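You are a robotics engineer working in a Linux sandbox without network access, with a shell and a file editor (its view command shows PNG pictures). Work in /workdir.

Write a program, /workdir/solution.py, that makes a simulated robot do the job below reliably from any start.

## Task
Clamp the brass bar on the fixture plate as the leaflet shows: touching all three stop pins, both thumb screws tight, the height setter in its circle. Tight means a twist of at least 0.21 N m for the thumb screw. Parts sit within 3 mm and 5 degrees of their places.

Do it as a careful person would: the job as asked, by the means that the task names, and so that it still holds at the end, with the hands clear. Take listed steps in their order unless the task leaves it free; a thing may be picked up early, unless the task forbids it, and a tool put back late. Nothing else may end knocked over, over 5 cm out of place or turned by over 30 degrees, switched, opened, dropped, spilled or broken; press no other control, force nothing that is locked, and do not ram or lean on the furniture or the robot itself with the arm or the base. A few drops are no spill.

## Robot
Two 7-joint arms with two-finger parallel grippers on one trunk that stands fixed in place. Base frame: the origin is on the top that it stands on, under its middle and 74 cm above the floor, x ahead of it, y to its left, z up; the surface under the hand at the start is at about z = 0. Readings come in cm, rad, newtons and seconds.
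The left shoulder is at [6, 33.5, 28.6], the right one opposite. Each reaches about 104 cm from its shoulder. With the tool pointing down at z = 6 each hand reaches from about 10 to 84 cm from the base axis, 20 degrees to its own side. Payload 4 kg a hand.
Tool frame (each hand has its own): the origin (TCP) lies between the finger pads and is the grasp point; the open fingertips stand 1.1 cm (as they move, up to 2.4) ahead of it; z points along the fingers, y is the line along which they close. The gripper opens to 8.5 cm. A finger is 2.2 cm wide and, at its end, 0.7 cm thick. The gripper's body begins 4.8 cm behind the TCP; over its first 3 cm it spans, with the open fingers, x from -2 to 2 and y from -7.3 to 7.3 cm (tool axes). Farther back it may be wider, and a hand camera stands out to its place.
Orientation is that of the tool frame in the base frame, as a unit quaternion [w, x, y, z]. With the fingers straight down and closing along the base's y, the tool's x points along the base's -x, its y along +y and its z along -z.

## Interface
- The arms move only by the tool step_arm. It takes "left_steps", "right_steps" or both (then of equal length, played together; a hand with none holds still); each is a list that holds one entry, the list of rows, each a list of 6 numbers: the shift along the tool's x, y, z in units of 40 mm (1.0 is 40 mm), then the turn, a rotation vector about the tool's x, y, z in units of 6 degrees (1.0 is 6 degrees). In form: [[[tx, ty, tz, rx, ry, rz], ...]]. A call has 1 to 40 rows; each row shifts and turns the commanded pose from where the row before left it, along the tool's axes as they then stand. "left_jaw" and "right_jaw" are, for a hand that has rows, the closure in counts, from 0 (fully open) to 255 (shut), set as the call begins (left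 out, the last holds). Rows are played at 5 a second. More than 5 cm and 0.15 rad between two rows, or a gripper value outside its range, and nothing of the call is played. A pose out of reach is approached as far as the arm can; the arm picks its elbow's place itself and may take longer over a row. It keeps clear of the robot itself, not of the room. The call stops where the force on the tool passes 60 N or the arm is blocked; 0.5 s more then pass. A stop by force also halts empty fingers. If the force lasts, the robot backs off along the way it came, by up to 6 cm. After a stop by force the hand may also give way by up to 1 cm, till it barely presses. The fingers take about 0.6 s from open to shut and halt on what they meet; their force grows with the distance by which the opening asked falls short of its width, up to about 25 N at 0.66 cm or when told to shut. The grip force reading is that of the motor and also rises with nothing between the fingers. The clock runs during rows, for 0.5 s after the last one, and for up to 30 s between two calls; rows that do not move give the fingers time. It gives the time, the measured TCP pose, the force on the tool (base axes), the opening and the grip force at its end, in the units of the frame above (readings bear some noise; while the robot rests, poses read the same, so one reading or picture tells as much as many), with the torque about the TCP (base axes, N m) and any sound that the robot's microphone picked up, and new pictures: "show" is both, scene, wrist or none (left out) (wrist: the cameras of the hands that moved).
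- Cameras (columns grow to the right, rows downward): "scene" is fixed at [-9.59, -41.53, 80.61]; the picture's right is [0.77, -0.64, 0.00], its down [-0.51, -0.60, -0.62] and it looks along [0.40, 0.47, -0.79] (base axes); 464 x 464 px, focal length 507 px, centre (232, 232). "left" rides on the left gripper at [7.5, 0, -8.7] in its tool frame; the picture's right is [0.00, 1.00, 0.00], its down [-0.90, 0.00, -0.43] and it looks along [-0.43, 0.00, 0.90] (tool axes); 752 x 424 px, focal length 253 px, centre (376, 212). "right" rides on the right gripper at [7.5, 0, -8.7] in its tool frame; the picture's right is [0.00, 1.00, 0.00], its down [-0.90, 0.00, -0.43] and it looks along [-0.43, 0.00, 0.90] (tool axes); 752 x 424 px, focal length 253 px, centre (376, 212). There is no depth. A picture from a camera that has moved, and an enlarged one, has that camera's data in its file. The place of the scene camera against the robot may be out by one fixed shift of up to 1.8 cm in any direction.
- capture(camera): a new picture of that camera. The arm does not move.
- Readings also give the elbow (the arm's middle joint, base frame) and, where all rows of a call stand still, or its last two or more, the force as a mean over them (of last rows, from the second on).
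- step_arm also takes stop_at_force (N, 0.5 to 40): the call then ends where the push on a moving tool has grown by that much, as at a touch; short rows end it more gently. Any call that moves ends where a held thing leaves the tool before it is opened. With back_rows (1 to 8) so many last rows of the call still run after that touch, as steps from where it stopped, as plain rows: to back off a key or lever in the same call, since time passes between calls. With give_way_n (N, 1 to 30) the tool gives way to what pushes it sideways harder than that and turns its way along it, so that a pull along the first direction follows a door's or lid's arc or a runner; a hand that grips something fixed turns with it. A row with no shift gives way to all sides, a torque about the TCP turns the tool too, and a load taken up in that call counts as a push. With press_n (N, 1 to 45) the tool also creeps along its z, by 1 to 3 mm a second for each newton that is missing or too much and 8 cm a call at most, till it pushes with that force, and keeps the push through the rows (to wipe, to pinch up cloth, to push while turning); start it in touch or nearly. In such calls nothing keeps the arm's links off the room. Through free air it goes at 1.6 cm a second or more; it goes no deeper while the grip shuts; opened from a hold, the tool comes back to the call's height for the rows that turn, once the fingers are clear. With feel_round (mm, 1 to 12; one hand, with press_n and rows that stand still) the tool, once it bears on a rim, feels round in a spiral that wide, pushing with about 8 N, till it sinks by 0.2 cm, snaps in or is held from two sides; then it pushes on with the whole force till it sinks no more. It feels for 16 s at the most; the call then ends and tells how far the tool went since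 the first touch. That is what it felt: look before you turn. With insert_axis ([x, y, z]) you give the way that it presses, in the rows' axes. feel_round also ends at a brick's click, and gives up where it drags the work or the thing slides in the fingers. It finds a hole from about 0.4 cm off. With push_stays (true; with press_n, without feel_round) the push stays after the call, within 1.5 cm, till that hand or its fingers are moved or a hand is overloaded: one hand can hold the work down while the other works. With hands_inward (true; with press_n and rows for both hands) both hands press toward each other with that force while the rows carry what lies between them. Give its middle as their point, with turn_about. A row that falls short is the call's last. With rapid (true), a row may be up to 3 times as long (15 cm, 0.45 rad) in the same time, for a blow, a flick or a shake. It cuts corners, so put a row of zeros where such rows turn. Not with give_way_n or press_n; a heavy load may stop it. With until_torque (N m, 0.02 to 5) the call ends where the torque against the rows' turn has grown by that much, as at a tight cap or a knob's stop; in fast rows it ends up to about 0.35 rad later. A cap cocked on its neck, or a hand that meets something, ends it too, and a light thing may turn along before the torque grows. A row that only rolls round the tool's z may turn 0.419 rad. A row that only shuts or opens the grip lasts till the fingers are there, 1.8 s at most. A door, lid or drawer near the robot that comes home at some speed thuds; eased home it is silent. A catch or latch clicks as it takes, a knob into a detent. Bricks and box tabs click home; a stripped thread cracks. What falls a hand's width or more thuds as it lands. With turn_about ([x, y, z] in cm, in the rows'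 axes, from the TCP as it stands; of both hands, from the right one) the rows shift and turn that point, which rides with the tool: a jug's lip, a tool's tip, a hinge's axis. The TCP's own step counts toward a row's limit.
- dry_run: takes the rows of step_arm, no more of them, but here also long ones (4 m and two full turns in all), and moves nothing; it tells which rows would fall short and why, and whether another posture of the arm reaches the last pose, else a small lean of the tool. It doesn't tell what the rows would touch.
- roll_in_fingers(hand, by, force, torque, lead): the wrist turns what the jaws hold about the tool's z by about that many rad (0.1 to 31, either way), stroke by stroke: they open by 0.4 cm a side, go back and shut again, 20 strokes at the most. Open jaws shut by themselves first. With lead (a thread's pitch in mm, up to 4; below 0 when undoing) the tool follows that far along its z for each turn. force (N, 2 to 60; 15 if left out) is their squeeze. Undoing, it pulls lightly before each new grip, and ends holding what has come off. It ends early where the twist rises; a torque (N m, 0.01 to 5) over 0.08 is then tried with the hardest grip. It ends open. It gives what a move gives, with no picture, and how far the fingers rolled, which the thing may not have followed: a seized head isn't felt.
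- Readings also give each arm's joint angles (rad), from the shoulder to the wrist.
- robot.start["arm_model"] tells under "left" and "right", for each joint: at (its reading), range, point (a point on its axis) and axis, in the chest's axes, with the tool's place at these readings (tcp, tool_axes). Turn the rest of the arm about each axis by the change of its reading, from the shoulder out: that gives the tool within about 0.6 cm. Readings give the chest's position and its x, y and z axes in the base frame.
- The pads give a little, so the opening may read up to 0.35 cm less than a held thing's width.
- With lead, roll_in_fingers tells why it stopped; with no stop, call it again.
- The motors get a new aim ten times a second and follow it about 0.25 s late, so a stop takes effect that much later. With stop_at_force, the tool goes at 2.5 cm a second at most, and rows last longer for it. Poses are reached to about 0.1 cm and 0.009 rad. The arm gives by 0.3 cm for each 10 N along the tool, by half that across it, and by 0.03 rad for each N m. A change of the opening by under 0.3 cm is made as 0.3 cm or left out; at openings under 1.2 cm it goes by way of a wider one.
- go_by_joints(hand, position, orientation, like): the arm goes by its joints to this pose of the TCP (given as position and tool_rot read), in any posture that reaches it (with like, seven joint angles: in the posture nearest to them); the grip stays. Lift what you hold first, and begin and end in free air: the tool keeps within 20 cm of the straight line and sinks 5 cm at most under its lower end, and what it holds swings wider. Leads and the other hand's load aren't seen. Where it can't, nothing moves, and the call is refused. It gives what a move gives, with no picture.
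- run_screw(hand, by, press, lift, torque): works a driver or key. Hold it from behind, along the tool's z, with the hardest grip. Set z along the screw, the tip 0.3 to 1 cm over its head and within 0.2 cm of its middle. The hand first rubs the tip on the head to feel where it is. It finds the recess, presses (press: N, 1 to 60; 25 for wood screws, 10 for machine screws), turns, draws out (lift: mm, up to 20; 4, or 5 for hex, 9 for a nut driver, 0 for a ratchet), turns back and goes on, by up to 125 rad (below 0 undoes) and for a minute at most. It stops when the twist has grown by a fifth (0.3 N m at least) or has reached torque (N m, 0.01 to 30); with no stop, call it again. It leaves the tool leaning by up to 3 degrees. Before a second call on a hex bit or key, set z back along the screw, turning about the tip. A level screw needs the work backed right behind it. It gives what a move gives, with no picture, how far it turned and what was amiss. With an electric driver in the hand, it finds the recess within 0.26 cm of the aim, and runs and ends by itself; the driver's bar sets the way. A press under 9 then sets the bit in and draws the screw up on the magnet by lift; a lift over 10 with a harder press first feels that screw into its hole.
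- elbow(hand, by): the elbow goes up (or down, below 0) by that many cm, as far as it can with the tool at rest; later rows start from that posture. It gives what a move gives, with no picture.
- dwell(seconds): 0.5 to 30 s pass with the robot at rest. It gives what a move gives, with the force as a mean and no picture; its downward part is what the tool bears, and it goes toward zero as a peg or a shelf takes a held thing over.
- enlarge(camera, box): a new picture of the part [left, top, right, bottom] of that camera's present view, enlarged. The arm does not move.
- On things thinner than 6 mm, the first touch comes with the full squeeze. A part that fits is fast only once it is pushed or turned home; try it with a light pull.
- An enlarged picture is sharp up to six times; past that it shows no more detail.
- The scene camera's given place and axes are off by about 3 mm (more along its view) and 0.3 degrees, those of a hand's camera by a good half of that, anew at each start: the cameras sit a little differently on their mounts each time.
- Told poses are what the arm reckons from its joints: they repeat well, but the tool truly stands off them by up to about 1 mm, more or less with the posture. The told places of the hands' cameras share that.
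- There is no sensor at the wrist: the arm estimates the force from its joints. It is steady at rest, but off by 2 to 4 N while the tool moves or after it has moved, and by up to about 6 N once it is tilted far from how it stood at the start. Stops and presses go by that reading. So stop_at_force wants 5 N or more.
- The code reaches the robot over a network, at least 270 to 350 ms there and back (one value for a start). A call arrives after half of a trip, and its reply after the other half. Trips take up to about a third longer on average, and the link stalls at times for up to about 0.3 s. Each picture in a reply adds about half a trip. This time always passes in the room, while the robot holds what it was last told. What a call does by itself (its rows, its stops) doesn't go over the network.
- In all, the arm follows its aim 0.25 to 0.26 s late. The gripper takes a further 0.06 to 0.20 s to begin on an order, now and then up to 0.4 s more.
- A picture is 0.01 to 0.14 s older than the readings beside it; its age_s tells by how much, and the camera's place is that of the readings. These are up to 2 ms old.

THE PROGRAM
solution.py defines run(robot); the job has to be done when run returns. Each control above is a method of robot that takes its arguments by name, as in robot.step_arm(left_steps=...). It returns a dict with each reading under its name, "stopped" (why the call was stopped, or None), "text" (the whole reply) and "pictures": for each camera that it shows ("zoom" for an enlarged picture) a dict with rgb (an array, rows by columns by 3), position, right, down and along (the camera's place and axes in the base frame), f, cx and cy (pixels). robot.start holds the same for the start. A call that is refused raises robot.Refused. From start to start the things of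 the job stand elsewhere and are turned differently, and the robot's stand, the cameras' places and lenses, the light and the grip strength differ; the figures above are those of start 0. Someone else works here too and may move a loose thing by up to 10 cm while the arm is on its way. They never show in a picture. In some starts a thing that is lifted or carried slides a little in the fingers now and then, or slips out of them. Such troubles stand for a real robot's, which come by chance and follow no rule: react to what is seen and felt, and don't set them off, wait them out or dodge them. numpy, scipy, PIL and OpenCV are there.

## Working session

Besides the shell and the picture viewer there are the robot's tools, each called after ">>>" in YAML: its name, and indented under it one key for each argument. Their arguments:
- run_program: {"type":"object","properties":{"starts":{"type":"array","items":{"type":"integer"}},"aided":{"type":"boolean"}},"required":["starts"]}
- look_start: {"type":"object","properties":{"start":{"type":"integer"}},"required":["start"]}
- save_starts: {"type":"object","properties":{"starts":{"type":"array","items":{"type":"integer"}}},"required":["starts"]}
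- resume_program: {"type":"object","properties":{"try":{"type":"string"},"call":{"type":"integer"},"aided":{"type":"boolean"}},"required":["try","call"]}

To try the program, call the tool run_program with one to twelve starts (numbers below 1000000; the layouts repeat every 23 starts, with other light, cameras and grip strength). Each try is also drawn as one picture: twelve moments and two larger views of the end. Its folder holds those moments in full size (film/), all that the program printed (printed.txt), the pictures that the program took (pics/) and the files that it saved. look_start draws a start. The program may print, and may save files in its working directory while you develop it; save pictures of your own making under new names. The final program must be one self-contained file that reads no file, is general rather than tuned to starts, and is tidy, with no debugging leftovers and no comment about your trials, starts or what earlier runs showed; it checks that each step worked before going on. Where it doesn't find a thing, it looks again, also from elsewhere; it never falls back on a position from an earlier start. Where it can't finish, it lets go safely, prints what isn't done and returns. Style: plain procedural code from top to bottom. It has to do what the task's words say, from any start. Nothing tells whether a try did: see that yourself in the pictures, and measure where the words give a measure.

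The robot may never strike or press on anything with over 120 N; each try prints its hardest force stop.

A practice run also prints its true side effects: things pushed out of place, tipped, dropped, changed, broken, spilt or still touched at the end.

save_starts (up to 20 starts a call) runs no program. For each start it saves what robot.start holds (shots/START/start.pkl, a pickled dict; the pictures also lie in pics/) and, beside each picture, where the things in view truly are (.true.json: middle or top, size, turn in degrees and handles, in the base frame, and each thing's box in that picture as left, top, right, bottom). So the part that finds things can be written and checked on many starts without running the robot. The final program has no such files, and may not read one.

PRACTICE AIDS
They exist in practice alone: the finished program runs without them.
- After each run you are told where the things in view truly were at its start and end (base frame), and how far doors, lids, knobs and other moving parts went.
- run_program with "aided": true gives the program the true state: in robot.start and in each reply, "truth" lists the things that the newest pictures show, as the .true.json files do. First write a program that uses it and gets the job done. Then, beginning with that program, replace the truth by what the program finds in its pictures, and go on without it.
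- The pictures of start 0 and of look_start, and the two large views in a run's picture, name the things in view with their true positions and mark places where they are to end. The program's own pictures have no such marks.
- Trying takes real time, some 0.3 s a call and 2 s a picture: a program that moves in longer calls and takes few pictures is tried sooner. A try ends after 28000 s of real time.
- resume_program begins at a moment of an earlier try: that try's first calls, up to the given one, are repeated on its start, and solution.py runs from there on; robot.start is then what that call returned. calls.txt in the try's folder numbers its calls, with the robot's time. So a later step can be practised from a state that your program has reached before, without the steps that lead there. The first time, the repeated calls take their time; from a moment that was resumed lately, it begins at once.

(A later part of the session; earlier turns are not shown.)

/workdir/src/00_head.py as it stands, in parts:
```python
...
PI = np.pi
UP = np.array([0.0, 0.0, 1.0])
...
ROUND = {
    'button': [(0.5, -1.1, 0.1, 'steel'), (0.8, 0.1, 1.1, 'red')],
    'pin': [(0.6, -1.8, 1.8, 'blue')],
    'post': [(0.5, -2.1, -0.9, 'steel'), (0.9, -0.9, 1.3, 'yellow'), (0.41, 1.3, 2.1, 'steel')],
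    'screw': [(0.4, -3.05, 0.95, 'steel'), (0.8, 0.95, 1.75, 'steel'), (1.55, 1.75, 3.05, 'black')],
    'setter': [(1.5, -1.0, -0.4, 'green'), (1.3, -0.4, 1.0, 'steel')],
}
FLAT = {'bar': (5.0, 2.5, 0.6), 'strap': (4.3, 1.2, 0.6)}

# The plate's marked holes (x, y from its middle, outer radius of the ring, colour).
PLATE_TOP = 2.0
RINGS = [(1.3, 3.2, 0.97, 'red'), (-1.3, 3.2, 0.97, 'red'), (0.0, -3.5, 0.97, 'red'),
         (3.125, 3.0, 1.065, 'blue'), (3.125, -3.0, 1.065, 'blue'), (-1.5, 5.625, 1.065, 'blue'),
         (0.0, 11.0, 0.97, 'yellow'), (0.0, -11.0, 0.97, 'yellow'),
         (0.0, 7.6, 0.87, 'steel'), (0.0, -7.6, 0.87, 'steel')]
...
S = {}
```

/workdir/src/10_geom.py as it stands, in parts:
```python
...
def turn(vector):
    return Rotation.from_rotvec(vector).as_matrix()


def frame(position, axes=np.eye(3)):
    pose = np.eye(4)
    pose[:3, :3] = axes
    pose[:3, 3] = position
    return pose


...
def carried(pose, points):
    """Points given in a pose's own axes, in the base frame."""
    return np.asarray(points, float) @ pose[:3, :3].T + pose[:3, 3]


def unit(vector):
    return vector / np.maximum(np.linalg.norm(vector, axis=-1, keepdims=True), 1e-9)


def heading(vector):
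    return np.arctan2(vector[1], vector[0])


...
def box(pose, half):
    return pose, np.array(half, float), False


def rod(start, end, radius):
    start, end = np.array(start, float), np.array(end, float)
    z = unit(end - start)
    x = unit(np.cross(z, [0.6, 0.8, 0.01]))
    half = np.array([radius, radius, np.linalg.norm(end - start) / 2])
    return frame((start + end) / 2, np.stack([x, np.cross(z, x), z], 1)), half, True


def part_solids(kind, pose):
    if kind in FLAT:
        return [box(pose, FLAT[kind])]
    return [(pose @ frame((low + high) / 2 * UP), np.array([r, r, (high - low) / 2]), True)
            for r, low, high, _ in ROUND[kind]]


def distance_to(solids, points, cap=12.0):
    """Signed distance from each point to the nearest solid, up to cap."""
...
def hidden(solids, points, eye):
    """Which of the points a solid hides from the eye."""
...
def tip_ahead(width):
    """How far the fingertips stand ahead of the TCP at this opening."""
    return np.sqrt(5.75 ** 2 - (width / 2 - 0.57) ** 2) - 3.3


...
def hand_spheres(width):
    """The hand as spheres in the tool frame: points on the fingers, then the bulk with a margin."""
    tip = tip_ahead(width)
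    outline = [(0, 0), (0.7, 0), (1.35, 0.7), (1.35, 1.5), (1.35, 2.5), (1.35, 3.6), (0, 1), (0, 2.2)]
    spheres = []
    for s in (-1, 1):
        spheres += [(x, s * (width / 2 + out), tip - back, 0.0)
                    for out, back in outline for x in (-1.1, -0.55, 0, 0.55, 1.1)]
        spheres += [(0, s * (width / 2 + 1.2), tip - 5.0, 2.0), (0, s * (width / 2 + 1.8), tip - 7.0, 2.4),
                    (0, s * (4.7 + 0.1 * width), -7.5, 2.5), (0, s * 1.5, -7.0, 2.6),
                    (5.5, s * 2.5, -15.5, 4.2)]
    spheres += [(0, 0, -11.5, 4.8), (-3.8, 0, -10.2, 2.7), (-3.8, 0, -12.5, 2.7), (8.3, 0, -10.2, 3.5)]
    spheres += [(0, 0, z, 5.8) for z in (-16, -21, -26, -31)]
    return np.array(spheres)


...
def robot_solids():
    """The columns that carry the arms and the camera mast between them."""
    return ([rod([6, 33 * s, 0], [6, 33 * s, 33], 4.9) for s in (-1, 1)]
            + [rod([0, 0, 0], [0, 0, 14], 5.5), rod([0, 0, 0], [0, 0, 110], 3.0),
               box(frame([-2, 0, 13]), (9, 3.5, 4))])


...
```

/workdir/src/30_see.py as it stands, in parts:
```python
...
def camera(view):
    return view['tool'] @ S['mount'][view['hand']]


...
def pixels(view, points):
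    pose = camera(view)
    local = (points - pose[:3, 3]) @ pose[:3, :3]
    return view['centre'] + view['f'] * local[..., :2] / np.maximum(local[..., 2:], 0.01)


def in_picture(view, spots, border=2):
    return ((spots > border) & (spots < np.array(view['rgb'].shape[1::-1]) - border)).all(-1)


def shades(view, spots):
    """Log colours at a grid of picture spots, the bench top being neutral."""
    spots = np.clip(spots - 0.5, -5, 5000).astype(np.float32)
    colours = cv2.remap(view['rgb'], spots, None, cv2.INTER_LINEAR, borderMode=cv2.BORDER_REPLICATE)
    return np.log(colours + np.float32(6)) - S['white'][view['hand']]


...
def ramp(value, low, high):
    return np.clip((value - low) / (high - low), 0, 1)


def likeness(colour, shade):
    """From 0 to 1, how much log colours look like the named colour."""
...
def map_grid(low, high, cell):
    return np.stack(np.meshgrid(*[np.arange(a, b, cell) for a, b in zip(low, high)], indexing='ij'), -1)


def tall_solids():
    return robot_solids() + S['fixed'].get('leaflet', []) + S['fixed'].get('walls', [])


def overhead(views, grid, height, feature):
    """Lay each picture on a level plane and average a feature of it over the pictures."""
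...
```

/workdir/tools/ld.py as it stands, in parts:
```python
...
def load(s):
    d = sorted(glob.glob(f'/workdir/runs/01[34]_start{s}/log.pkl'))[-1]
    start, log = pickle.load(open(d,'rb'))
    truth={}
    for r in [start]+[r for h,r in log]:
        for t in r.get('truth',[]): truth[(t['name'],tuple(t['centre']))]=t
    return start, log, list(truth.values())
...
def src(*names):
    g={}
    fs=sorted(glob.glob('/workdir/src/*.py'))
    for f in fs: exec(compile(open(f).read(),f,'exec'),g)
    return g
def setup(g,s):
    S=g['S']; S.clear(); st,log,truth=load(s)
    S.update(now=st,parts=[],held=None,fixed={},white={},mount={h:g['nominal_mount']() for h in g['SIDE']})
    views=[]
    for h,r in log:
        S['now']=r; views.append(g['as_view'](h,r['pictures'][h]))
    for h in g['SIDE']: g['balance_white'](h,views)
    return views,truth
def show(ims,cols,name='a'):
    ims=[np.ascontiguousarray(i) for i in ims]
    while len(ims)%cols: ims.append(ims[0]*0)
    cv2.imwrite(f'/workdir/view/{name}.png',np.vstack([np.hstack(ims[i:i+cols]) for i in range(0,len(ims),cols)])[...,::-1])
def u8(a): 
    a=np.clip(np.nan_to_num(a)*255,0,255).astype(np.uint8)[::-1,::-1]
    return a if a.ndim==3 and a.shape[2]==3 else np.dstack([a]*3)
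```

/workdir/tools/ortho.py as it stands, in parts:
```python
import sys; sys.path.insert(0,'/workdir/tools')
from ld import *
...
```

View /workdir/view/a.png

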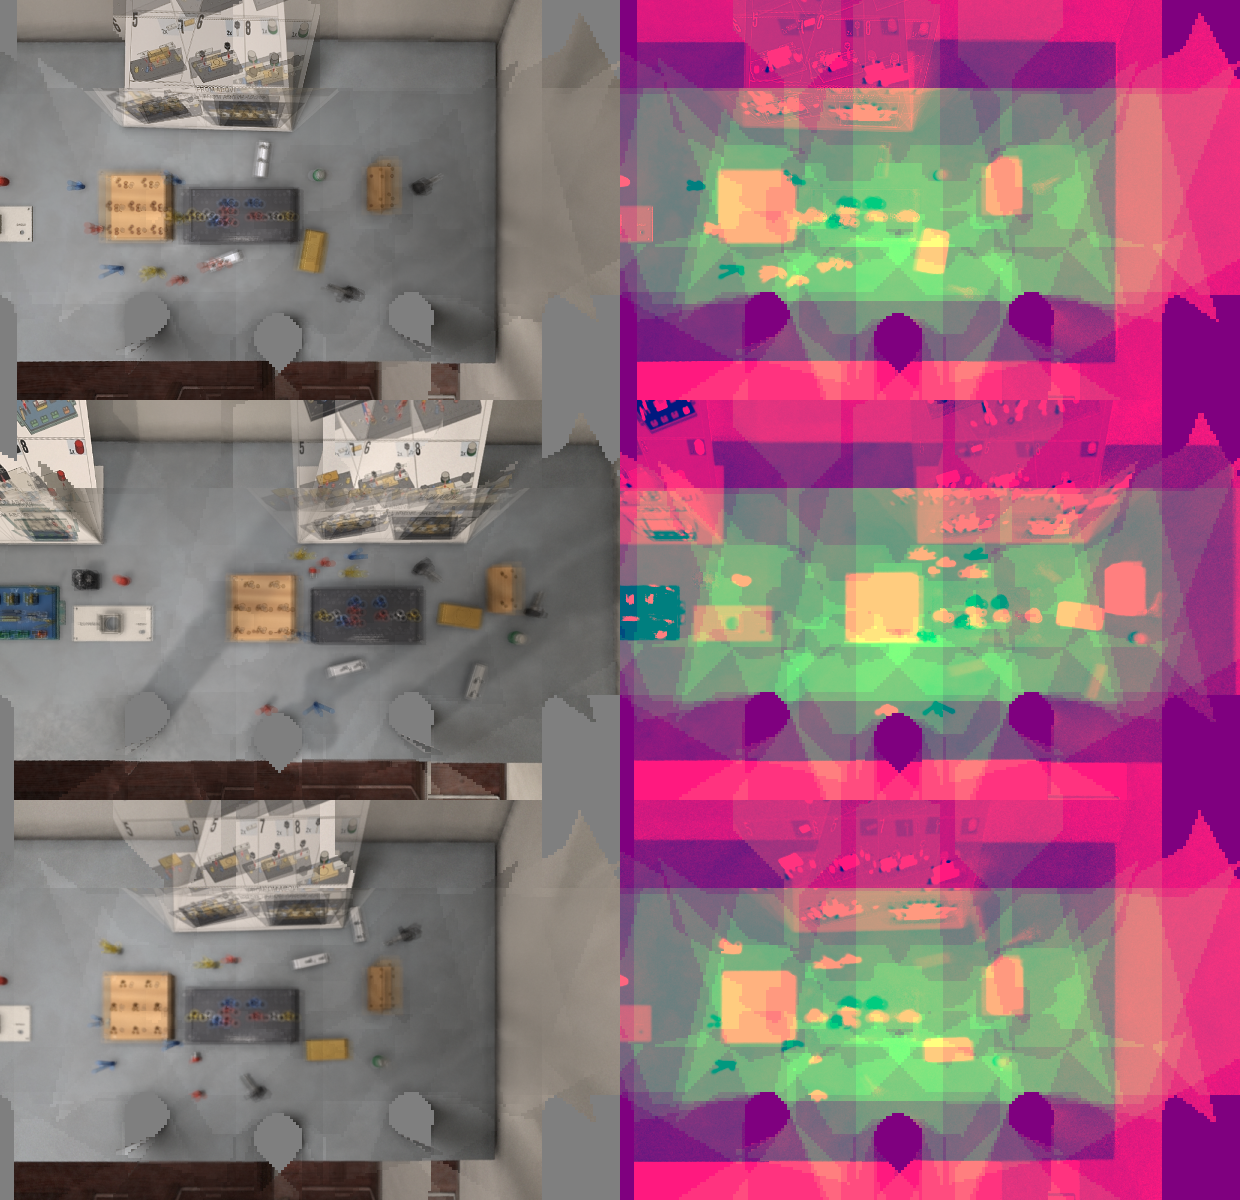

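```bash
cd /workdir; cat > /tmp/t.py <<'E'
import sys,time; sys.path.insert(0,'/workdir/tools')
from ld import *
g=src(); globals().update(g)
ims=[]
views,truth=setup(g,0)
def tile(c,z,half=10):
    grid=map_grid((c[0]-half,c[1]-half),(c[0]+half-1e-6,c[1]+half-1e-6),half/150)
    m,n=overhead(views,grid,z,lambda x:x)
    im=u8(np.exp(m)*0.5).copy()
    for k in range(-half,half+1,2):
        p=int(150+k*150/half); cv2.line(im,(p,0),(p,6),(0,255,0)); cv2.line(im,(0,p),(6,p),(0,255,0))
    cv2.putText(im,'z%.1f'%z,(10,20),0,.5,(0,255,0)); return im
for z in (1.8,2.2,2.6): ims.append(tile((27,28.5),z))
for z in (3.6,4.0): ims.append(tile((32,-29),z))
for z in (4.4,4.8): ims.append(tile((32,-29),z))
for z in (10,13,16): ims.append(tile((0,0),z))
show(ims,5)
st,log,truth=load(0)
ims=[]
for i in (3,5,9,12):
    v=views[i]; im=v['rgb'].copy()
    P=frame([55.9,6.6,0],turn(np.radians(-6)*UP))
    pts=carried(P,[(-9.65,-21,0),(-9.65,21,0),(3.5,21,26.5),(3.5,-21,26.5),(-9.65,-21,0),(9.65,-21,0),(9.65,21,0),(-9.65,21,0)])
    uv=pixels(v,pts)
    cv2.polylines(im,[np.clip(uv,-3000,3000).astype(np.int32)],False,(255,0,255),1); ims.append(im)
show(ims,2,'b')
E
python3 /tmp/t.py
```

```text
(no output)
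```

View /workdir/view/a.png

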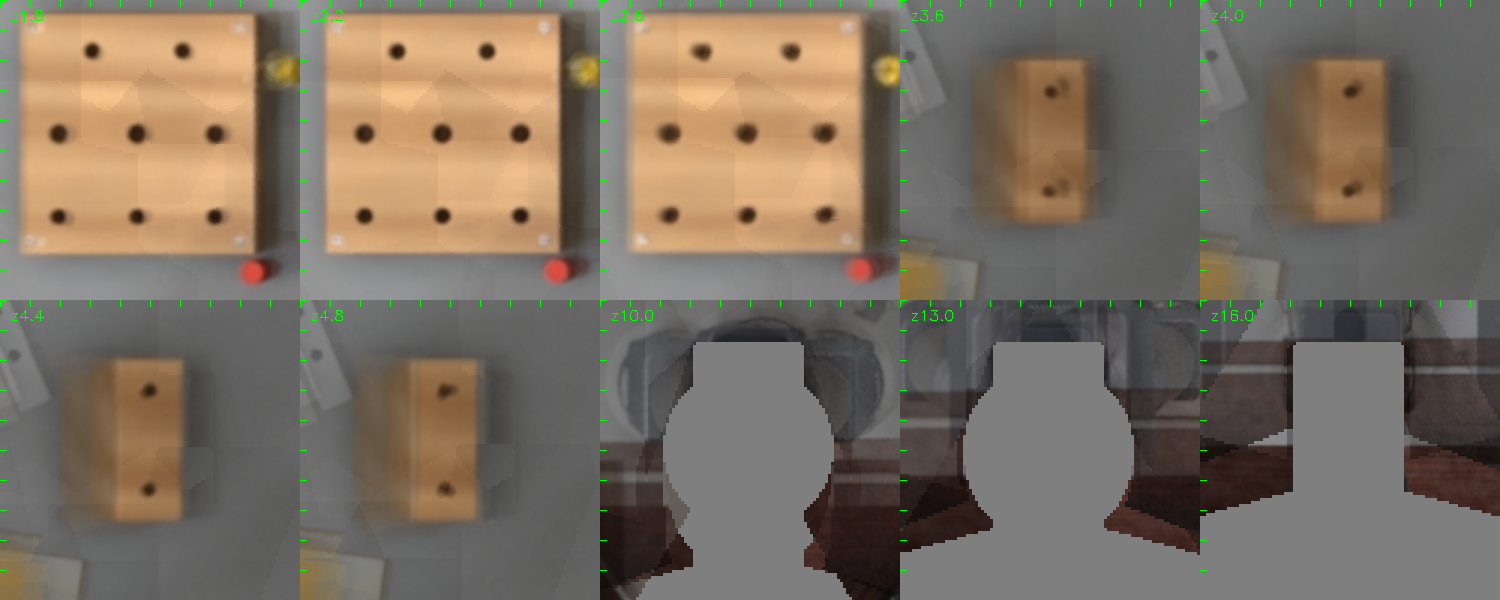

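View /workdir/view/b.png

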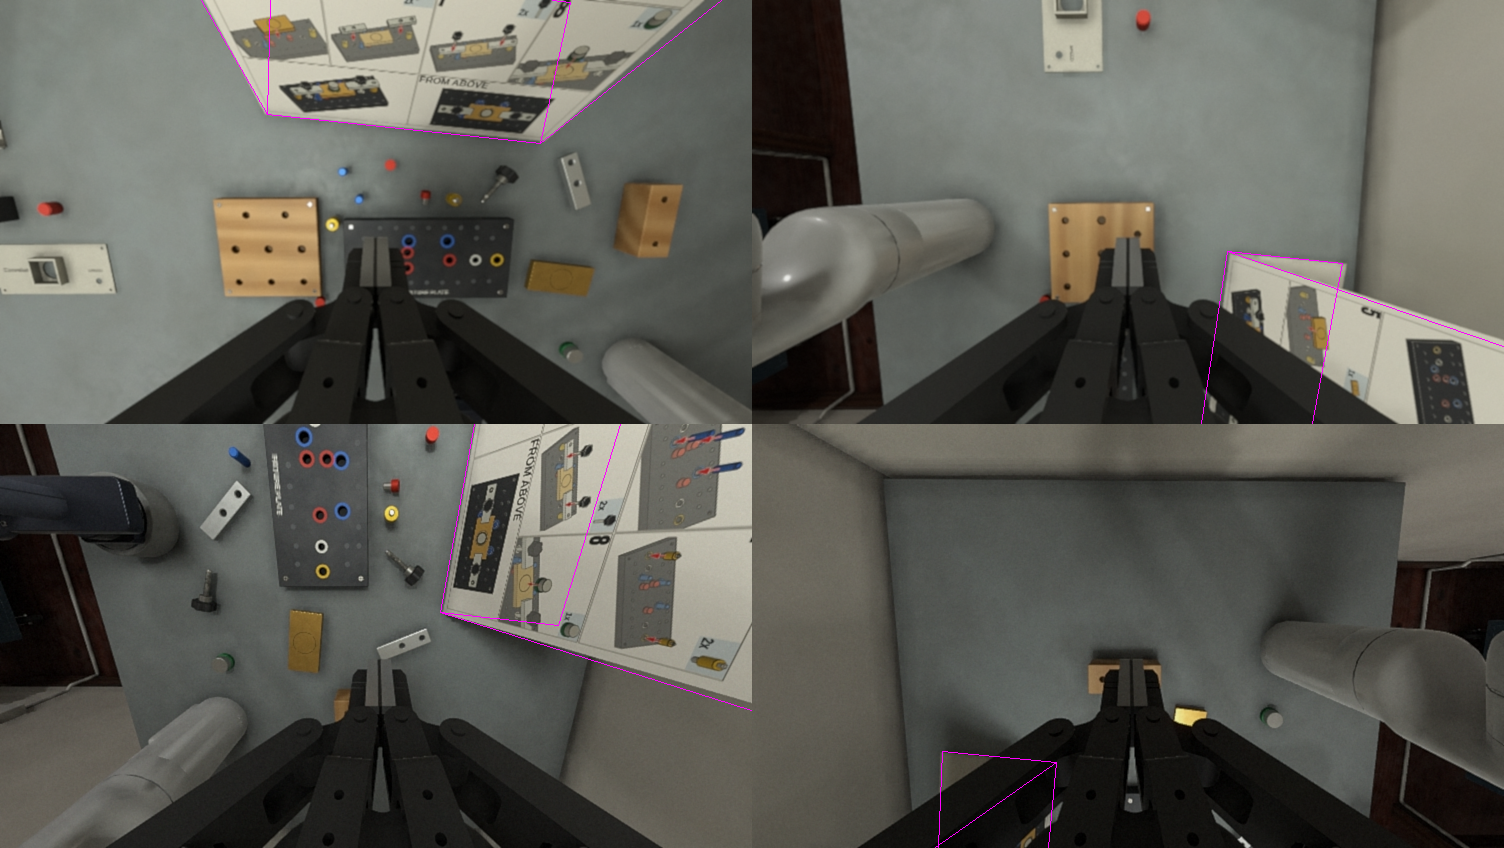

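```bash
cd /workdir; cat > /tmp/t.py <<'E'
import sys,time; sys.path.insert(0,'/workdir/tools')
from ld import *
g=src(); globals().update(g)
views,truth=setup(g,9)
def tri(obs):
    A=0;b=0
    for i,uv in obs:
        c=camera(views[i]); d=unit(c[:3,:3]@np.append((np.array(uv)-views[i]['centre'])/views[i]['f'],1))
        M=np.eye(3)-np.outer(d,d); A=A+M; b=b+M@c[:3,3]
    return np.linalg.solve(A,b).round(1)
print(tri([(1,(320,106)),(8,(390,121))]),tri([(1,(366,120)),(8,(431,110))]))
ims=[]
for i,box_ in ((1,(260,0)),(8,(280,0)),(2,None),(9,None),(6,(0,40)),(13,(552,40))):
    im=views[i]['rgb'].copy()
    im=np.clip(im*1.8,0,255).astype(np.uint8)
    for x,y,z in [(0,0,0),(0,0,10),(0,0,20),(0,0,30)]:
        cv2.circle(im,tuple(pixels(views[i],np.array([x,y,z],float)).astype(int)),2,(255,0,255),-1)
    c=pixels(views[i],np.array([0,0,12.]))
    l=int(np.clip(c[0]-125,0,502)); t=int(np.clip(c[1]-100,0,224))
    ims.append(cv2.resize(im[t:t+200,l:l+250],None,fx=2,fy=2))
show(ims,3)
E
python3 /tmp/t.py
```

```text
[ 6.6 -2.7  9.7] [6.2 3.  8.2]
```

View /workdir/view/a.png

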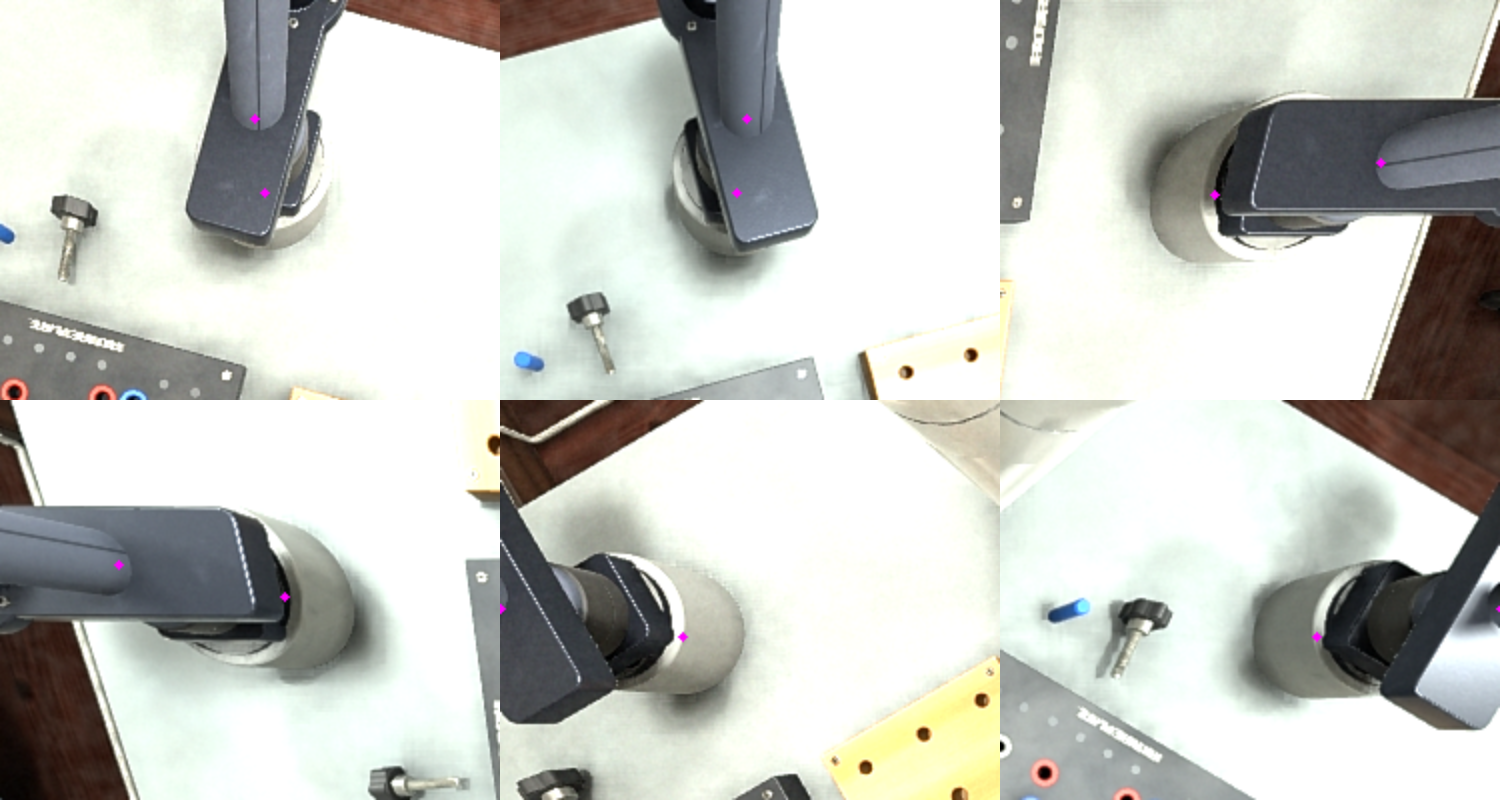

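```bash
cd /workdir; python3 - <<'E'
import re
p='src/10_geom.py'; s=open(p).read()
s=s.replace("""[rod([0, 0, 0], [0, 0, 14], 5.5), rod([0, 0, 0], [0, 0, 110], 3.0),
               box(frame([-2, 0, 13]), (9, 3.5, 4))]""","""[rod([0, 0, 0], [0, 0, 8], 5.2), rod([-1, 0, 0], [-1, 0, 110], 2.6),
               box(frame([-4, 0, 8.5]), (11, 3.4, 2.2))]""")
s=s.replace("""    tip = tip_ahead(width)
    solids = [box(pose @ frame([0, 0, -7.0]), (2.3, 7.5, 2.4))]
    for s in (-1, 1):
        solids += [box(pose @ frame([0, s * (width / 2 + 0.75), tip - 1.85]), (1.25, 0.75, 2.0)),
                   box(pose @ frame([0, s * (width / 2 + 1.3), tip - 4.3]), (2.0, 1.5, 1.2)),
                   box(pose @ frame([0, s * (width / 4 + 2.8), tip - 6.3]), (2.1, 2.8, 1.7))]""","""    tip = tip_ahead(width)
    solids = [box(pose @ frame([0, 0, -7.0]), (2.3, 7.0, 2.0))]
    for s in (-1, 1):
        solids += [box(pose @ frame([0, s * (width / 2 + 0.8), tip - 1.85]), (1.25, 0.7, 2.0)),
                   box(pose @ frame([0, s * (width / 2 + 1.3), tip - 4.6]), (1.7, 1.3, 1.1)),
                   box(pose @ frame([0, s * (width / 4 + 2.4), tip - 6.6]), (2.1, 2.4, 1.5))]""")
open(p,'w').write(s)
p='src/00_head.py'; s=open(p).read()
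s=s.replace("""FLAT = {'bar': (5.0, 2.5, 0.6), 'strap': (4.3, 1.2, 0.6)}
""","""FLAT = {'bar': (5.0, 2.5, 0.6), 'strap': (4.3, 1.2, 0.6), 'plate': (6.5, 13.1, 1.0),
        'tray': (8.0, 7.8, 1.1), 'rack': (5.3, 2.25, 2.2)}
COLOUR = {'button': 'red', 'pin': 'blue', 'post': 'yellow', 'bar': 'yellow', 'strap': 'steel',
          'screw': 'black', 'setter': 'green', 'tray': 'wood', 'rack': 'wood'}
WANTED = {'button': 3, 'pin': 3, 'post': 2, 'bar': 1, 'strap': 2, 'screw': 2, 'setter': 1}
STRAP_HOLES = (3.3, -0.1)
CELL = 0.25
""")
open(p,'w').write(s)
E
cat > src/40_fit.py <<'E'
# ---------------------------------------------------------------- fitting shapes to edges

def circle(centre, radius, colour, angles=None):
    """Edge samples round a level circle: points, tangents, a point on the inner side, colours."""
    if angles is None:
        angles = np.arange(0, 2 * PI, PI / 14)
    out = np.stack([np.cos(angles), np.sin(angles), 0 * angles], 1)
    return centre + radius * out, np.cross(UP, out), centre + 0 * out, [colour] * len(out)


def line(start, end, inner, colour, spacing):
    count = max(2, int(np.linalg.norm(end - start) / spacing))
    points = start + np.outer((np.arange(count) + 0.5) / count, end - start)
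    return points, unit(end - start) + 0 * points, inner + 0 * points, [colour] * count


def outline(kind, eye):
    """The edges of a shape that face an eye, all in the shape's own axes."""
    pieces = []
    if kind == 'plate':
        pieces = [circle(np.array([x, y, FLAT[kind][2]]), r, colour) for x, y, r, colour in RINGS]
    elif kind in FLAT:
        half = np.array(FLAT[kind])
        for axis in range(3):
            for a, b in ((-1, -1), (-1, 1), (1, -1), (1, 1)):
                middle = np.roll([0, a, b], axis) * half
                along = np.roll([1, 0, 0], axis) * half
                if (np.sign(middle) * (eye - middle) > 0).any() and middle[2] >= 0:
                    pieces.append(line(middle - along, middle + along, 0.6 * middle, COLOUR[kind], 0.25))
        if kind == 'strap':
            pieces += [circle(np.array([x, 0, half[2]]), 0.55, 'steel') for x in STRAP_HOLES]
    else:
        aside = np.hypot(eye[0], eye[1])
        for r, low, high, colour in ROUND[kind]:
            inner = (low + high) / 2 * UP
            spread = np.arccos(min(r / max(aside, 1e-6), 1))
            for angle in heading(eye) + np.array([-spread, spread]):
                rim = r * np.array([np.cos(angle), np.sin(angle), 0])
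                if aside > 2 * r:
                    pieces.append(line(rim + low * UP, rim + high * UP, inner, colour, 0.13))
            angles = np.arange(-PI, PI, 0.15 / r)
            for z, faces_eye in ((low, eye[2] < low), (high, eye[2] > high)):
                kept = angles[faces_eye | (np.abs(angles) < spread)]
                points, tangents, _, colours = circle(z * UP, r - 0.03, colour, kept + heading(eye))
                pieces.append((points, tangents, inner + 0 * points, colours))
    return [np.concatenate(column) for column in zip(*pieces)]


def visible_edges(kind, pose, view, screens):
    """The edge samples of a shape that a picture can show, in the shape's own axes."""
    eye = camera(view)[:3, 3]
    edges = outline(kind, (eye - pose[:3, 3]) @ pose[:3, :3])
    points = carried(pose, edges[0])
    shown = in_picture(view, pixels(view, points), 4)
    near = [solid for solid in screens if np.linalg.norm(solid[0][:3, 3] - pose[:3, 3])
            < np.linalg.norm(solid[1]) + 14]
    own = [] if kind in FLAT else part_solids(kind, pose)
    shown &= ~hidden(near + own + view['screens'], points + 0.05 * unit(eye - points), eye)
    return [column[shown] for column in edges]


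def edge_misses(edges, pose, view, reach):
    """Look across each edge sample for the picture's edge, up to reach (cm) either way.

    Gives the samples' places, the direction across each, the miss along it (cm), how strong
    the edge found is, and how strong an edge lies on the sample itself.
    """
    lens = camera(view)
    points, inner = carried(pose, edges[0]), carried(pose, edges[2])
    spots = pixels(view, points)
    along = unit(pixels(view, points + 0.01 * edges[1] @ pose[:3, :3].T) - spots)
    normal = along[:, ::-1] * [1, -1]
    normal *= np.where((normal * (spots - pixels(view, inner))).sum(1) < 0, -1, 1)[:, None]
    scale = view['f'] / np.maximum((points - lens[:3, 3]) @ lens[:3, 2], 1)
    step = np.maximum(reach * scale / 10, 0.4)
    gap = int(np.clip(np.round(max(1.3, 0.035 * scale.mean()) / step.mean()), 1, 5))
    offsets = np.arange(-10 - gap, 11 + gap)
    profile = shades(view, spots[:, None] + (step[:, None] * offsets)[..., None] * normal[:, None])
    alike = np.zeros(profile.shape[:2])
    for colour in set(edges[3]):
        alike[edges[3] == colour] = likeness(colour, profile[edges[3] == colour])
    change = np.linalg.norm(profile[:, 2 * gap:] - profile[:, :-2 * gap], axis=2)
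    strength = change / (change + 0.35) * (0.15 + 0.85 * alike[:, :-2 * gap]) * (1 - 0.4 * alike[:, 2 * gap:])
    favoured = strength * np.exp(-(np.arange(-10, 11) / 11) ** 2)
    rows, best = np.arange(len(points)), favoured.argmax(1)
    window = np.clip(best[:, None] + np.arange(-gap - 1, gap + 2), 0, 20)
    peak = change[rows[:, None], window] ** 3 + 1e-9
    miss = ((peak * window).sum(1) / peak.sum(1) - 10) * step / scale
    slant = (normal * (spots - view['centre'])).sum(1) / view['f']
    across = np.column_stack([normal, -slant]) @ lens[:3, :3].T
    return points, across, miss, strength[rows, best], strength[:, 9:12].max(1)


def edge_weights(miss, strength, reach):
    noise = 0.012 + 0.15 * reach
    weights = strength / (1 + (miss / (0.02 + 0.4 * reach)) ** 2) ** 2
    return weights * min(1.0, 60 / len(miss)) / noise ** 2


def motion_rows(points, across, centre, axes):
    """How the edges move with a shift along, and a turn about, each of the axes at a centre."""
    return np.hstack([across @ axes, np.cross(points - centre, across) @ axes])


def nudged(pose, change, centre, axes):
    rotation = turn(axes @ change[3:])
    return frame(centre + axes @ change[:3] + rotation @ (pose[:3, 3] - centre), rotation @ pose[:3, :3])


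def fit(kind, pose, views, doubt, reaches, screens=(), axes=np.eye(3), pivot=None):
    """Move a shape onto the pictures' edges; gives the pose and how well it then agrees (0 to 1).

    doubt is how far the first pose may be off: shifts along the axes, then turns about them.
    """
    pivot = pose[:3, 3] if pivot is None else pivot
    stiffness = np.diag(1 / np.square(doubt))
    moved = np.zeros(6)
    for reach in reaches:
        if reach == reaches[0] or reach == reaches[len(reaches) // 2]:
            seen = [(view, visible_edges(kind, pose, view, screens)) for view in views]
            seen = [(view, edges) for view, edges in seen if len(edges[0]) >= 12]
        if not seen:
            return pose, 0.0
        matrix, pull, agreement = stiffness.copy(), -stiffness @ moved, []
        for view, edges in seen:
            points, across, miss, strength, here = edge_misses(edges, pose, view, reach)
            rows = motion_rows(points, across, pivot + axes @ moved[:3], axes)
            weights = edge_weights(miss, strength, reach)
            matrix += rows.T @ (rows * weights[:, None])
            pull += rows.T @ (weights * miss)
            agreement.append(here)
        change = np.linalg.solve(matrix, pull)
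        pose = nudged(pose, change, pivot + axes @ moved[:3], axes)
        moved += change
    return pose, float(np.concatenate(agreement).mean())


E
cat > src/50_survey.py <<'E'
# ---------------------------------------------------------------- finding things

def match(layers, template, yaws):
    """Slide and turn a template of points (x, y, layer) over maps; best score and yaw by cell."""
    best, best_yaw = -np.inf, 0.0
    for yaw in yaws:
        maps = layers(yaw)
        steps = np.round(np.array(template)[:, :2] @ turn(yaw * UP)[:2, :2].T / CELL).astype(int)
        pad = np.abs(steps).max()
        rows, columns = maps[0].shape
        maps = [np.pad(layer.astype(np.float32), pad) for layer in maps]
        total = sum(maps[point[2]][pad + i:pad + i + rows, pad + j:pad + j + columns]
                    for (i, j), point in zip(steps, template)) / len(template)
        best_yaw = np.where(total > best, yaw, best_yaw)
        best = np.maximum(best, total)
    return best, best_yaw


def peaks(score, apart, least, most):
    """Cells of the highest scores that lie apart."""
    score, found = score.copy(), []
    reach = int(apart / CELL)
    while len(found) < most and score.max() > least:
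        i, j = np.unravel_index(score.argmax(), score.shape)
        found.append((i, j))
        score[max(i - reach, 0):i + reach + 1, max(j - reach, 0):j + reach + 1] = -np.inf
    return found


def rim_points(half, inset, layer, end_layer=None):
    x, y = half[0] - inset, half[1] - inset
    sides = [(u, s * y, layer) for u in np.linspace(-x, x, int(2 * x) + 2)[1:-1] for s in (-1, 1)]
    return sides + [(s * x, v, layer if end_layer is None else end_layer)
                    for v in np.linspace(-y, y, int(2 * y) + 3)[1:-1] for s in (-1, 1)]


def find_block(kind, layer, grid, middle):
    """The pose of the rectangle of this kind that a map of its colour shows best, and its score."""
    template = rim_points(FLAT[kind], 0.5, 0) + rim_points(FLAT[kind], -0.5, 1)
    score, yaw = match(lambda _: [layer, 1 - layer], template, np.radians(np.arange(-90, 90, 6)))
    cell = np.unravel_index(score.argmax(), score.shape)
    return frame([*grid[cell], middle], turn(yaw[cell] * UP)), score[cell]


def measure_room(views):
    """Find the walls, the bench's rear edge and the leaflet: all are warmer in tint than the top."""
    grid = map_grid((-20, -90), (85, 70), CELL)
    S['fixed'] = {}
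    warm, count = overhead(views, grid, 0, lambda shade: ramp(shade[..., 0] - shade[..., 2], 0.04, 0.11))
    warm, xs, ys = np.where(count > 0, warm[..., 0], 1.0), grid[:, 0, 0], grid[0, :, 1]
    off_x = warm[:, (ys > -50) & (ys < 50)].mean(1) > 0.8
    off_y = warm[(xs > 12) & (xs < 58)].mean(0) > 0.7
    front, rear = xs[off_x & (xs > 50)].min(initial=85), xs[off_x & (xs < 0)].max(initial=-20)
    right = ys[off_y & (ys < -45)].max(initial=-90)
    template = [(x, y, int(x < 0)) for y in np.arange(-20.5, 21, 1.0) for x in (-0.6, 0.6)]
    template += [(x, s * y, int(y > 21)) for s in (-1, 1) for x in (0.4, 0.8, 1.2, 1.6) for y in (20.4, 22.2)]
    score, yaw = match(lambda _: [warm, 1 - warm], template, np.radians(np.arange(-20, 20.5, 1)))
    score[(xs < 30) | (xs > front - 10)] = 0
    score[:, ys > 40] = 0
    cell = np.unravel_index(score.argmax(), score.shape)
    foot = frame([*grid[cell], 0], turn(yaw[cell] * UP))
    S['fixed'] = {
        'walls': [box(frame([front + 49.5, 0, 0]), (50, 300, 300)), box(frame([0, right - 49.5, 0]), (300, 50, 300))],
        'leaflet': [box(foot @ frame([0, 0, 0], turn([0, 0.46, 0])) @ frame([6.8, 0, 15]), (7, 21.5, 15.5)),
                    box(foot @ frame([9.7, 0, 0]), (10, 21.5, 1))]}
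    S['bench'] = np.array([rear + 0.5, right + 1]), np.array([front - 1, 70])


def find_fixtures(views):
    """Find the plate by its rings, then the wooden tray and rack; tells whether the plate was seen."""
    grid = map_grid(*S['bench'], CELL)
    colours = ['red', 'blue', 'yellow', 'wood', 'black']
    maps = overhead(views, grid, PLATE_TOP, lambda shade: np.dstack([likeness(c, shade) for c in colours]))[0]
    layers = [ndimage.gaussian_filter(maps[..., i], 0.4 / CELL) * 2 for i in range(3)] + [maps[..., 4]]
    template = [(x, y, colours.index(colour)) for x, y, _, colour in RINGS if colour in colours]
    template += [(x, y, 3) for x in (-4, 4) for y in (-9, 9)]
    score, yaw = match(lambda _: layers, template, np.radians(np.arange(-180, 180, 4)))
    cell = np.unravel_index(score.argmax(), score.shape)
    plate = frame([*grid[cell], PLATE_TOP / 2], turn(yaw[cell] * UP))
    S['plate'], agreement = fit('plate', plate, nearest_views(views, plate[:3, 3], 6),
                                (1, 1, 0.02, 1e-4, 1e-4, 0.1), (0.6, 0.4, 0.3, 0.2, 0.15))
    if agreement < 0.2:
        return False
    S['fixed']['plate'] = part_solids('plate', S['plate'])
    S['bench'][1][1] = min(70, S['plate'][1, 3] + 54)
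    wood = maps[..., 3]
    for kind in ('tray', 'rack'):
        if kind == 'rack':
            wood = overhead(views, grid, 2 * FLAT[kind][2], lambda shade: likeness('wood', shade))[0][..., 0]
            wood[distance_to(S['fixed'].get('tray', []), np.dstack([grid, 0 * wood])) < 4] = 0
        pose, score = find_block(kind, wood, grid, FLAT[kind][2])
        if score > 0.65:
            pose = fit(kind, pose, nearest_views(views, pose[:3, 3], 4), (1, 1, 0.01, 1e-4, 1e-4, 0.1),
                       (0.7, 0.5, 0.3, 0.2))[0]
            S['fixed'][kind] = part_solids(kind, pose)
    return True


def nearest_views(views, point, most):
    """The pictures that show a point largest."""
    showing = [view for view in views if in_picture(view, pixels(view, point), 12)
               and not hidden(view['screens'] + tall_solids(), point[None], camera(view)[:3, 3])[0]]
    return sorted(showing, key=lambda view: np.linalg.norm(camera(view)[:3, 3] - point) / view['f'])[:most]


E
cat > /tmp/t.py <<'E'
import sys,time; sys.path.insert(0,'/workdir/tools')
from ld import *
g=src(); globals().update(g)
for s in range(23):
    views,truth=setup(g,s); t=time.time()
    measure_room(views); t1=time.time(); ok=find_fixtures(views)
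    L=[x for x in truth if 'leaflet' in x['name']][0]; b=S['fixed']['leaflet'][1][0]
    f=lambda k:'%s %.1f %.1f %.1f'%(k,*(S['fixed'][k][0][0][:2,3]-(0 if k=='plate' else S['plate'][:2,3])),np.degrees(heading(S['fixed'][k][0][0][:3,0]))) if k in S['fixed'] else k+' none'
    print(s,ok,'%.1f %.1f'%(t1-t,time.time()-t1),(S['bench'][0]-S['plate'][:2,3]).round(),round(S['bench'][1][0]-S['plate'][0,3]),'leaf err',(b[:2,3]-L['centre'][:2]).round(1),round(np.degrees(heading(b[:3,0]))-L['yaw']-90),f('plate'),f('tray'),f('rack'))
E
python3 /tmp/t.py
```

```text
0 True 0.9 1.5 [-36. -62.] 44 leaf err [0.5 0.1] 0 plate 26.1 4.0 0.2 tray 2.0 25.0 -0.0 rack 6.6 -32.9 0.3
1 True 0.9 1.5 [-36. -62.] 43 leaf err [ 0.4 -0.4] 0 plate 31.0 -0.9 0.2 tray 2.2 24.9 -0.3 rack 6.5 -33.0 0.5
2 True 1.0 1.8 [-36. -62.] 53 leaf err [ 26.  -47.2] 0 plate 31.0 -0.9 0.2 tray 1.9 24.9 0.2 rack 6.5 -33.2 -0.1
3 True 0.9 1.5 [-36. -62.] 44 leaf err [0.2 0.1] 0 plate 31.0 9.1 -0.2 tray 2.0 24.7 -90.4 rack 6.6 -33.0 -0.1
4 True 0.9 1.5 [-36. -63.] 44 leaf err [ 0.3 -0.3] 0 plate 31.1 -0.7 0.1 tray 1.8 24.8 -0.1 rack 6.4 -33.3 -0.3
5 True 1.1 1.6 [-36. -62.] 43 leaf err [0.4 0.2] -1 plate 31.1 9.1 -0.1 tray 1.9 25.0 0.1 rack 6.4 -32.7 1.3
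6 True 1.1 1.9 [-36. -61.] 53 leaf err [28.4 46.5] 2 plate 31.3 -1.1 -0.0 tray 1.8 25.1 -0.0 rack 6.0 -32.8 0.9
7 True 1.0 1.7 [-36. -62.] 43 leaf err [ 0.2 -0.4] 0 plate 31.1 -11.1 0.0 tray 1.8 25.2 0.2 rack 6.2 -32.9 -0.3
8 True 1.1 1.7 [-36. -62.] 43 leaf err [ 0.2 -0.6] 0 plate 31.2 -11.0 0.3 tray 1.7 25.2 -90.0 rack 6.2 -32.9 -0.1
9 True 1.0 2.2 [-37. -62.] 63 leaf err [21.9 44.8] 2 plate 21.1 -10.9 0.1 tray 1.7 24.7 0.2 rack 6.4 -32.8 -0.2
10 True 1.1 2.1 [-36. -62.] 53 leaf err [ 27.8 -44.4] 1 plate 31.0 9.2 -0.2 tray 2.0 24.7 0.1 rack 6.5 -32.7 0.9
11 True 1.1 1.9 [-36. -62.] 44 leaf err [ 0.1 -0.5] 0 plate 26.0 -1.0 0.1 tray 2.1 25.0 -0.4 rack 6.5 -32.9 -0.5
12 True 1.2 1.4 [-36. -63.] 43 leaf err [0.2 0.1] 0 plate 31.1 9.4 -0.2 tray 1.9 24.6 0.2 rack 6.5 -33.5 0.0
13 True 1.0 1.9 [-36. -62.] 58 leaf err [21.7 46.7] -2 plate 25.9 -6.0 0.0 tray 2.1 25.2 -89.9 rack 6.6 -32.9 0.4
14 True 1.0 1.7 [-36. -62.] 43 leaf err [ 0.  -0.6] 0 plate 30.8 -20.8 -0.3 tray 2.1 24.9 -0.1 rack 6.6 -33.1 -0.0
15 True 1.0 1.7 [-36. -62.] 48 leaf err [ 0.6 -0.5] 0 plate 31.1 -11.1 0.1 tray 1.9 25.3 -89.8 rack 6.5 -32.8 -0.3
16 True 1.0 1.7 [-36. -62.] 45 leaf err [0.5 0.2] -1 plate 31.0 -0.7 0.0 tray 2.0 24.8 0.1 rack 6.7 -33.1 0.0
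17 True 1.1 1.6 [-36. -62.] 43 leaf err [ 0.3 -0.2] 0 plate 26.0 13.8 -0.1 tray 2.0 24.7 -90.0 rack 6.5 -32.8 -0.0
18 True 1.2 1.9 [-36. -62.] 45 leaf err [ 0.4 -0.3] 0 plate 25.9 -6.1 -0.0 tray 2.1 25.1 -0.3 rack 6.7 -32.7 0.3
19 True 1.0 1.9 [-36. -62.] 58 leaf err [ 23.4 -46.4] 8 plate 26.0 -5.8 0.2 tray 2.1 24.8 0.1 rack 6.5 -33.1 0.6
20 True 0.9 1.6 [-36. -62.] 43 leaf err [ 0.4 -0.4] -1 plate 31.0 8.9 -0.1 tray 2.1 25.1 -0.2 rack 6.5 -32.8 -0.1
21 True 0.9 1.6 [-36. -62.] 53 leaf err [ 21.3 -44.2] -1 plate 31.0 8.7 -0.0 tray 2.0 25.3 0.0 rack 6.5 -32.7 0.1
22 True 1.2 1.9 [-36. -63.] 43 leaf err [ 0.3 -0.6] 0 plate 31.1 -5.8 0.1 tray 1.9 24.6 -90.0 rack 6.4 -33.3 0.2
```

```bash
cd /workdir; cat > /tmp/t.py <<'E'
import sys,time; sys.path.insert(0,'/workdir/tools')
from ld import *
g=src(); globals().update(g)
ims=[]
for s in (2,6,9,13,19,21):
    views,truth=setup(g,s)
    grid=map_grid((-15,-85),(85,70),0.4)
    m,c=overhead(views,grid,0,lambda x:x)
    ims.append(u8(np.exp(m)*0.5))
    ims.append(u8(.5+4*(m[...,0]-m[...,2])))
    w=m[...,0]-m[...,2]
    ys=grid[0,:,1]; k=(abs(ys)>32)&(abs(ys)<45)
    print(s,np.median(w[-110::6][:,k],1).round(2))
show(ims,4)
E
python3 /tmp/t.py
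```

```text
2 [ 0.08  0.   -0.01 -0.01 -0.01 -0.01 -0.01 -0.    0.    0.01 -0.    0.
  0.    0.01  0.07  0.1   0.1   0.11  0.11]
6 [ 0.04  0.01 -0.01 -0.01 -0.01 -0.01 -0.   -0.    0.   -0.    0.03  0.
  0.01  0.01  0.08  0.11  0.11  0.11  0.11]
9 [-0.01 -0.01 -0.01 -0.01 -0.01 -0.    0.01  0.02  0.04  0.04  0.1   0.11
  0.11  0.11  0.11  0.11  0.11  0.1   0.11]
13 [-0.01 -0.01 -0.01 -0.01 -0.   -0.   -0.01 -0.    0.   -0.    0.01  0.01
  0.09  0.11  0.1   0.1   0.1   0.1   0.11]
19 [-0.01 -0.01 -0.01 -0.01 -0.01 -0.01 -0.    0.   -0.    0.    0.01  0.
  0.1   0.11  0.11  0.11  0.11  0.11  0.11]
21 [ 0.02 -0.01 -0.01 -0.01  0.    0.   -0.01 -0.    0.    0.01  0.02  0.01
  0.01  0.02  0.08  0.11  0.12  0.12  0.12]
```

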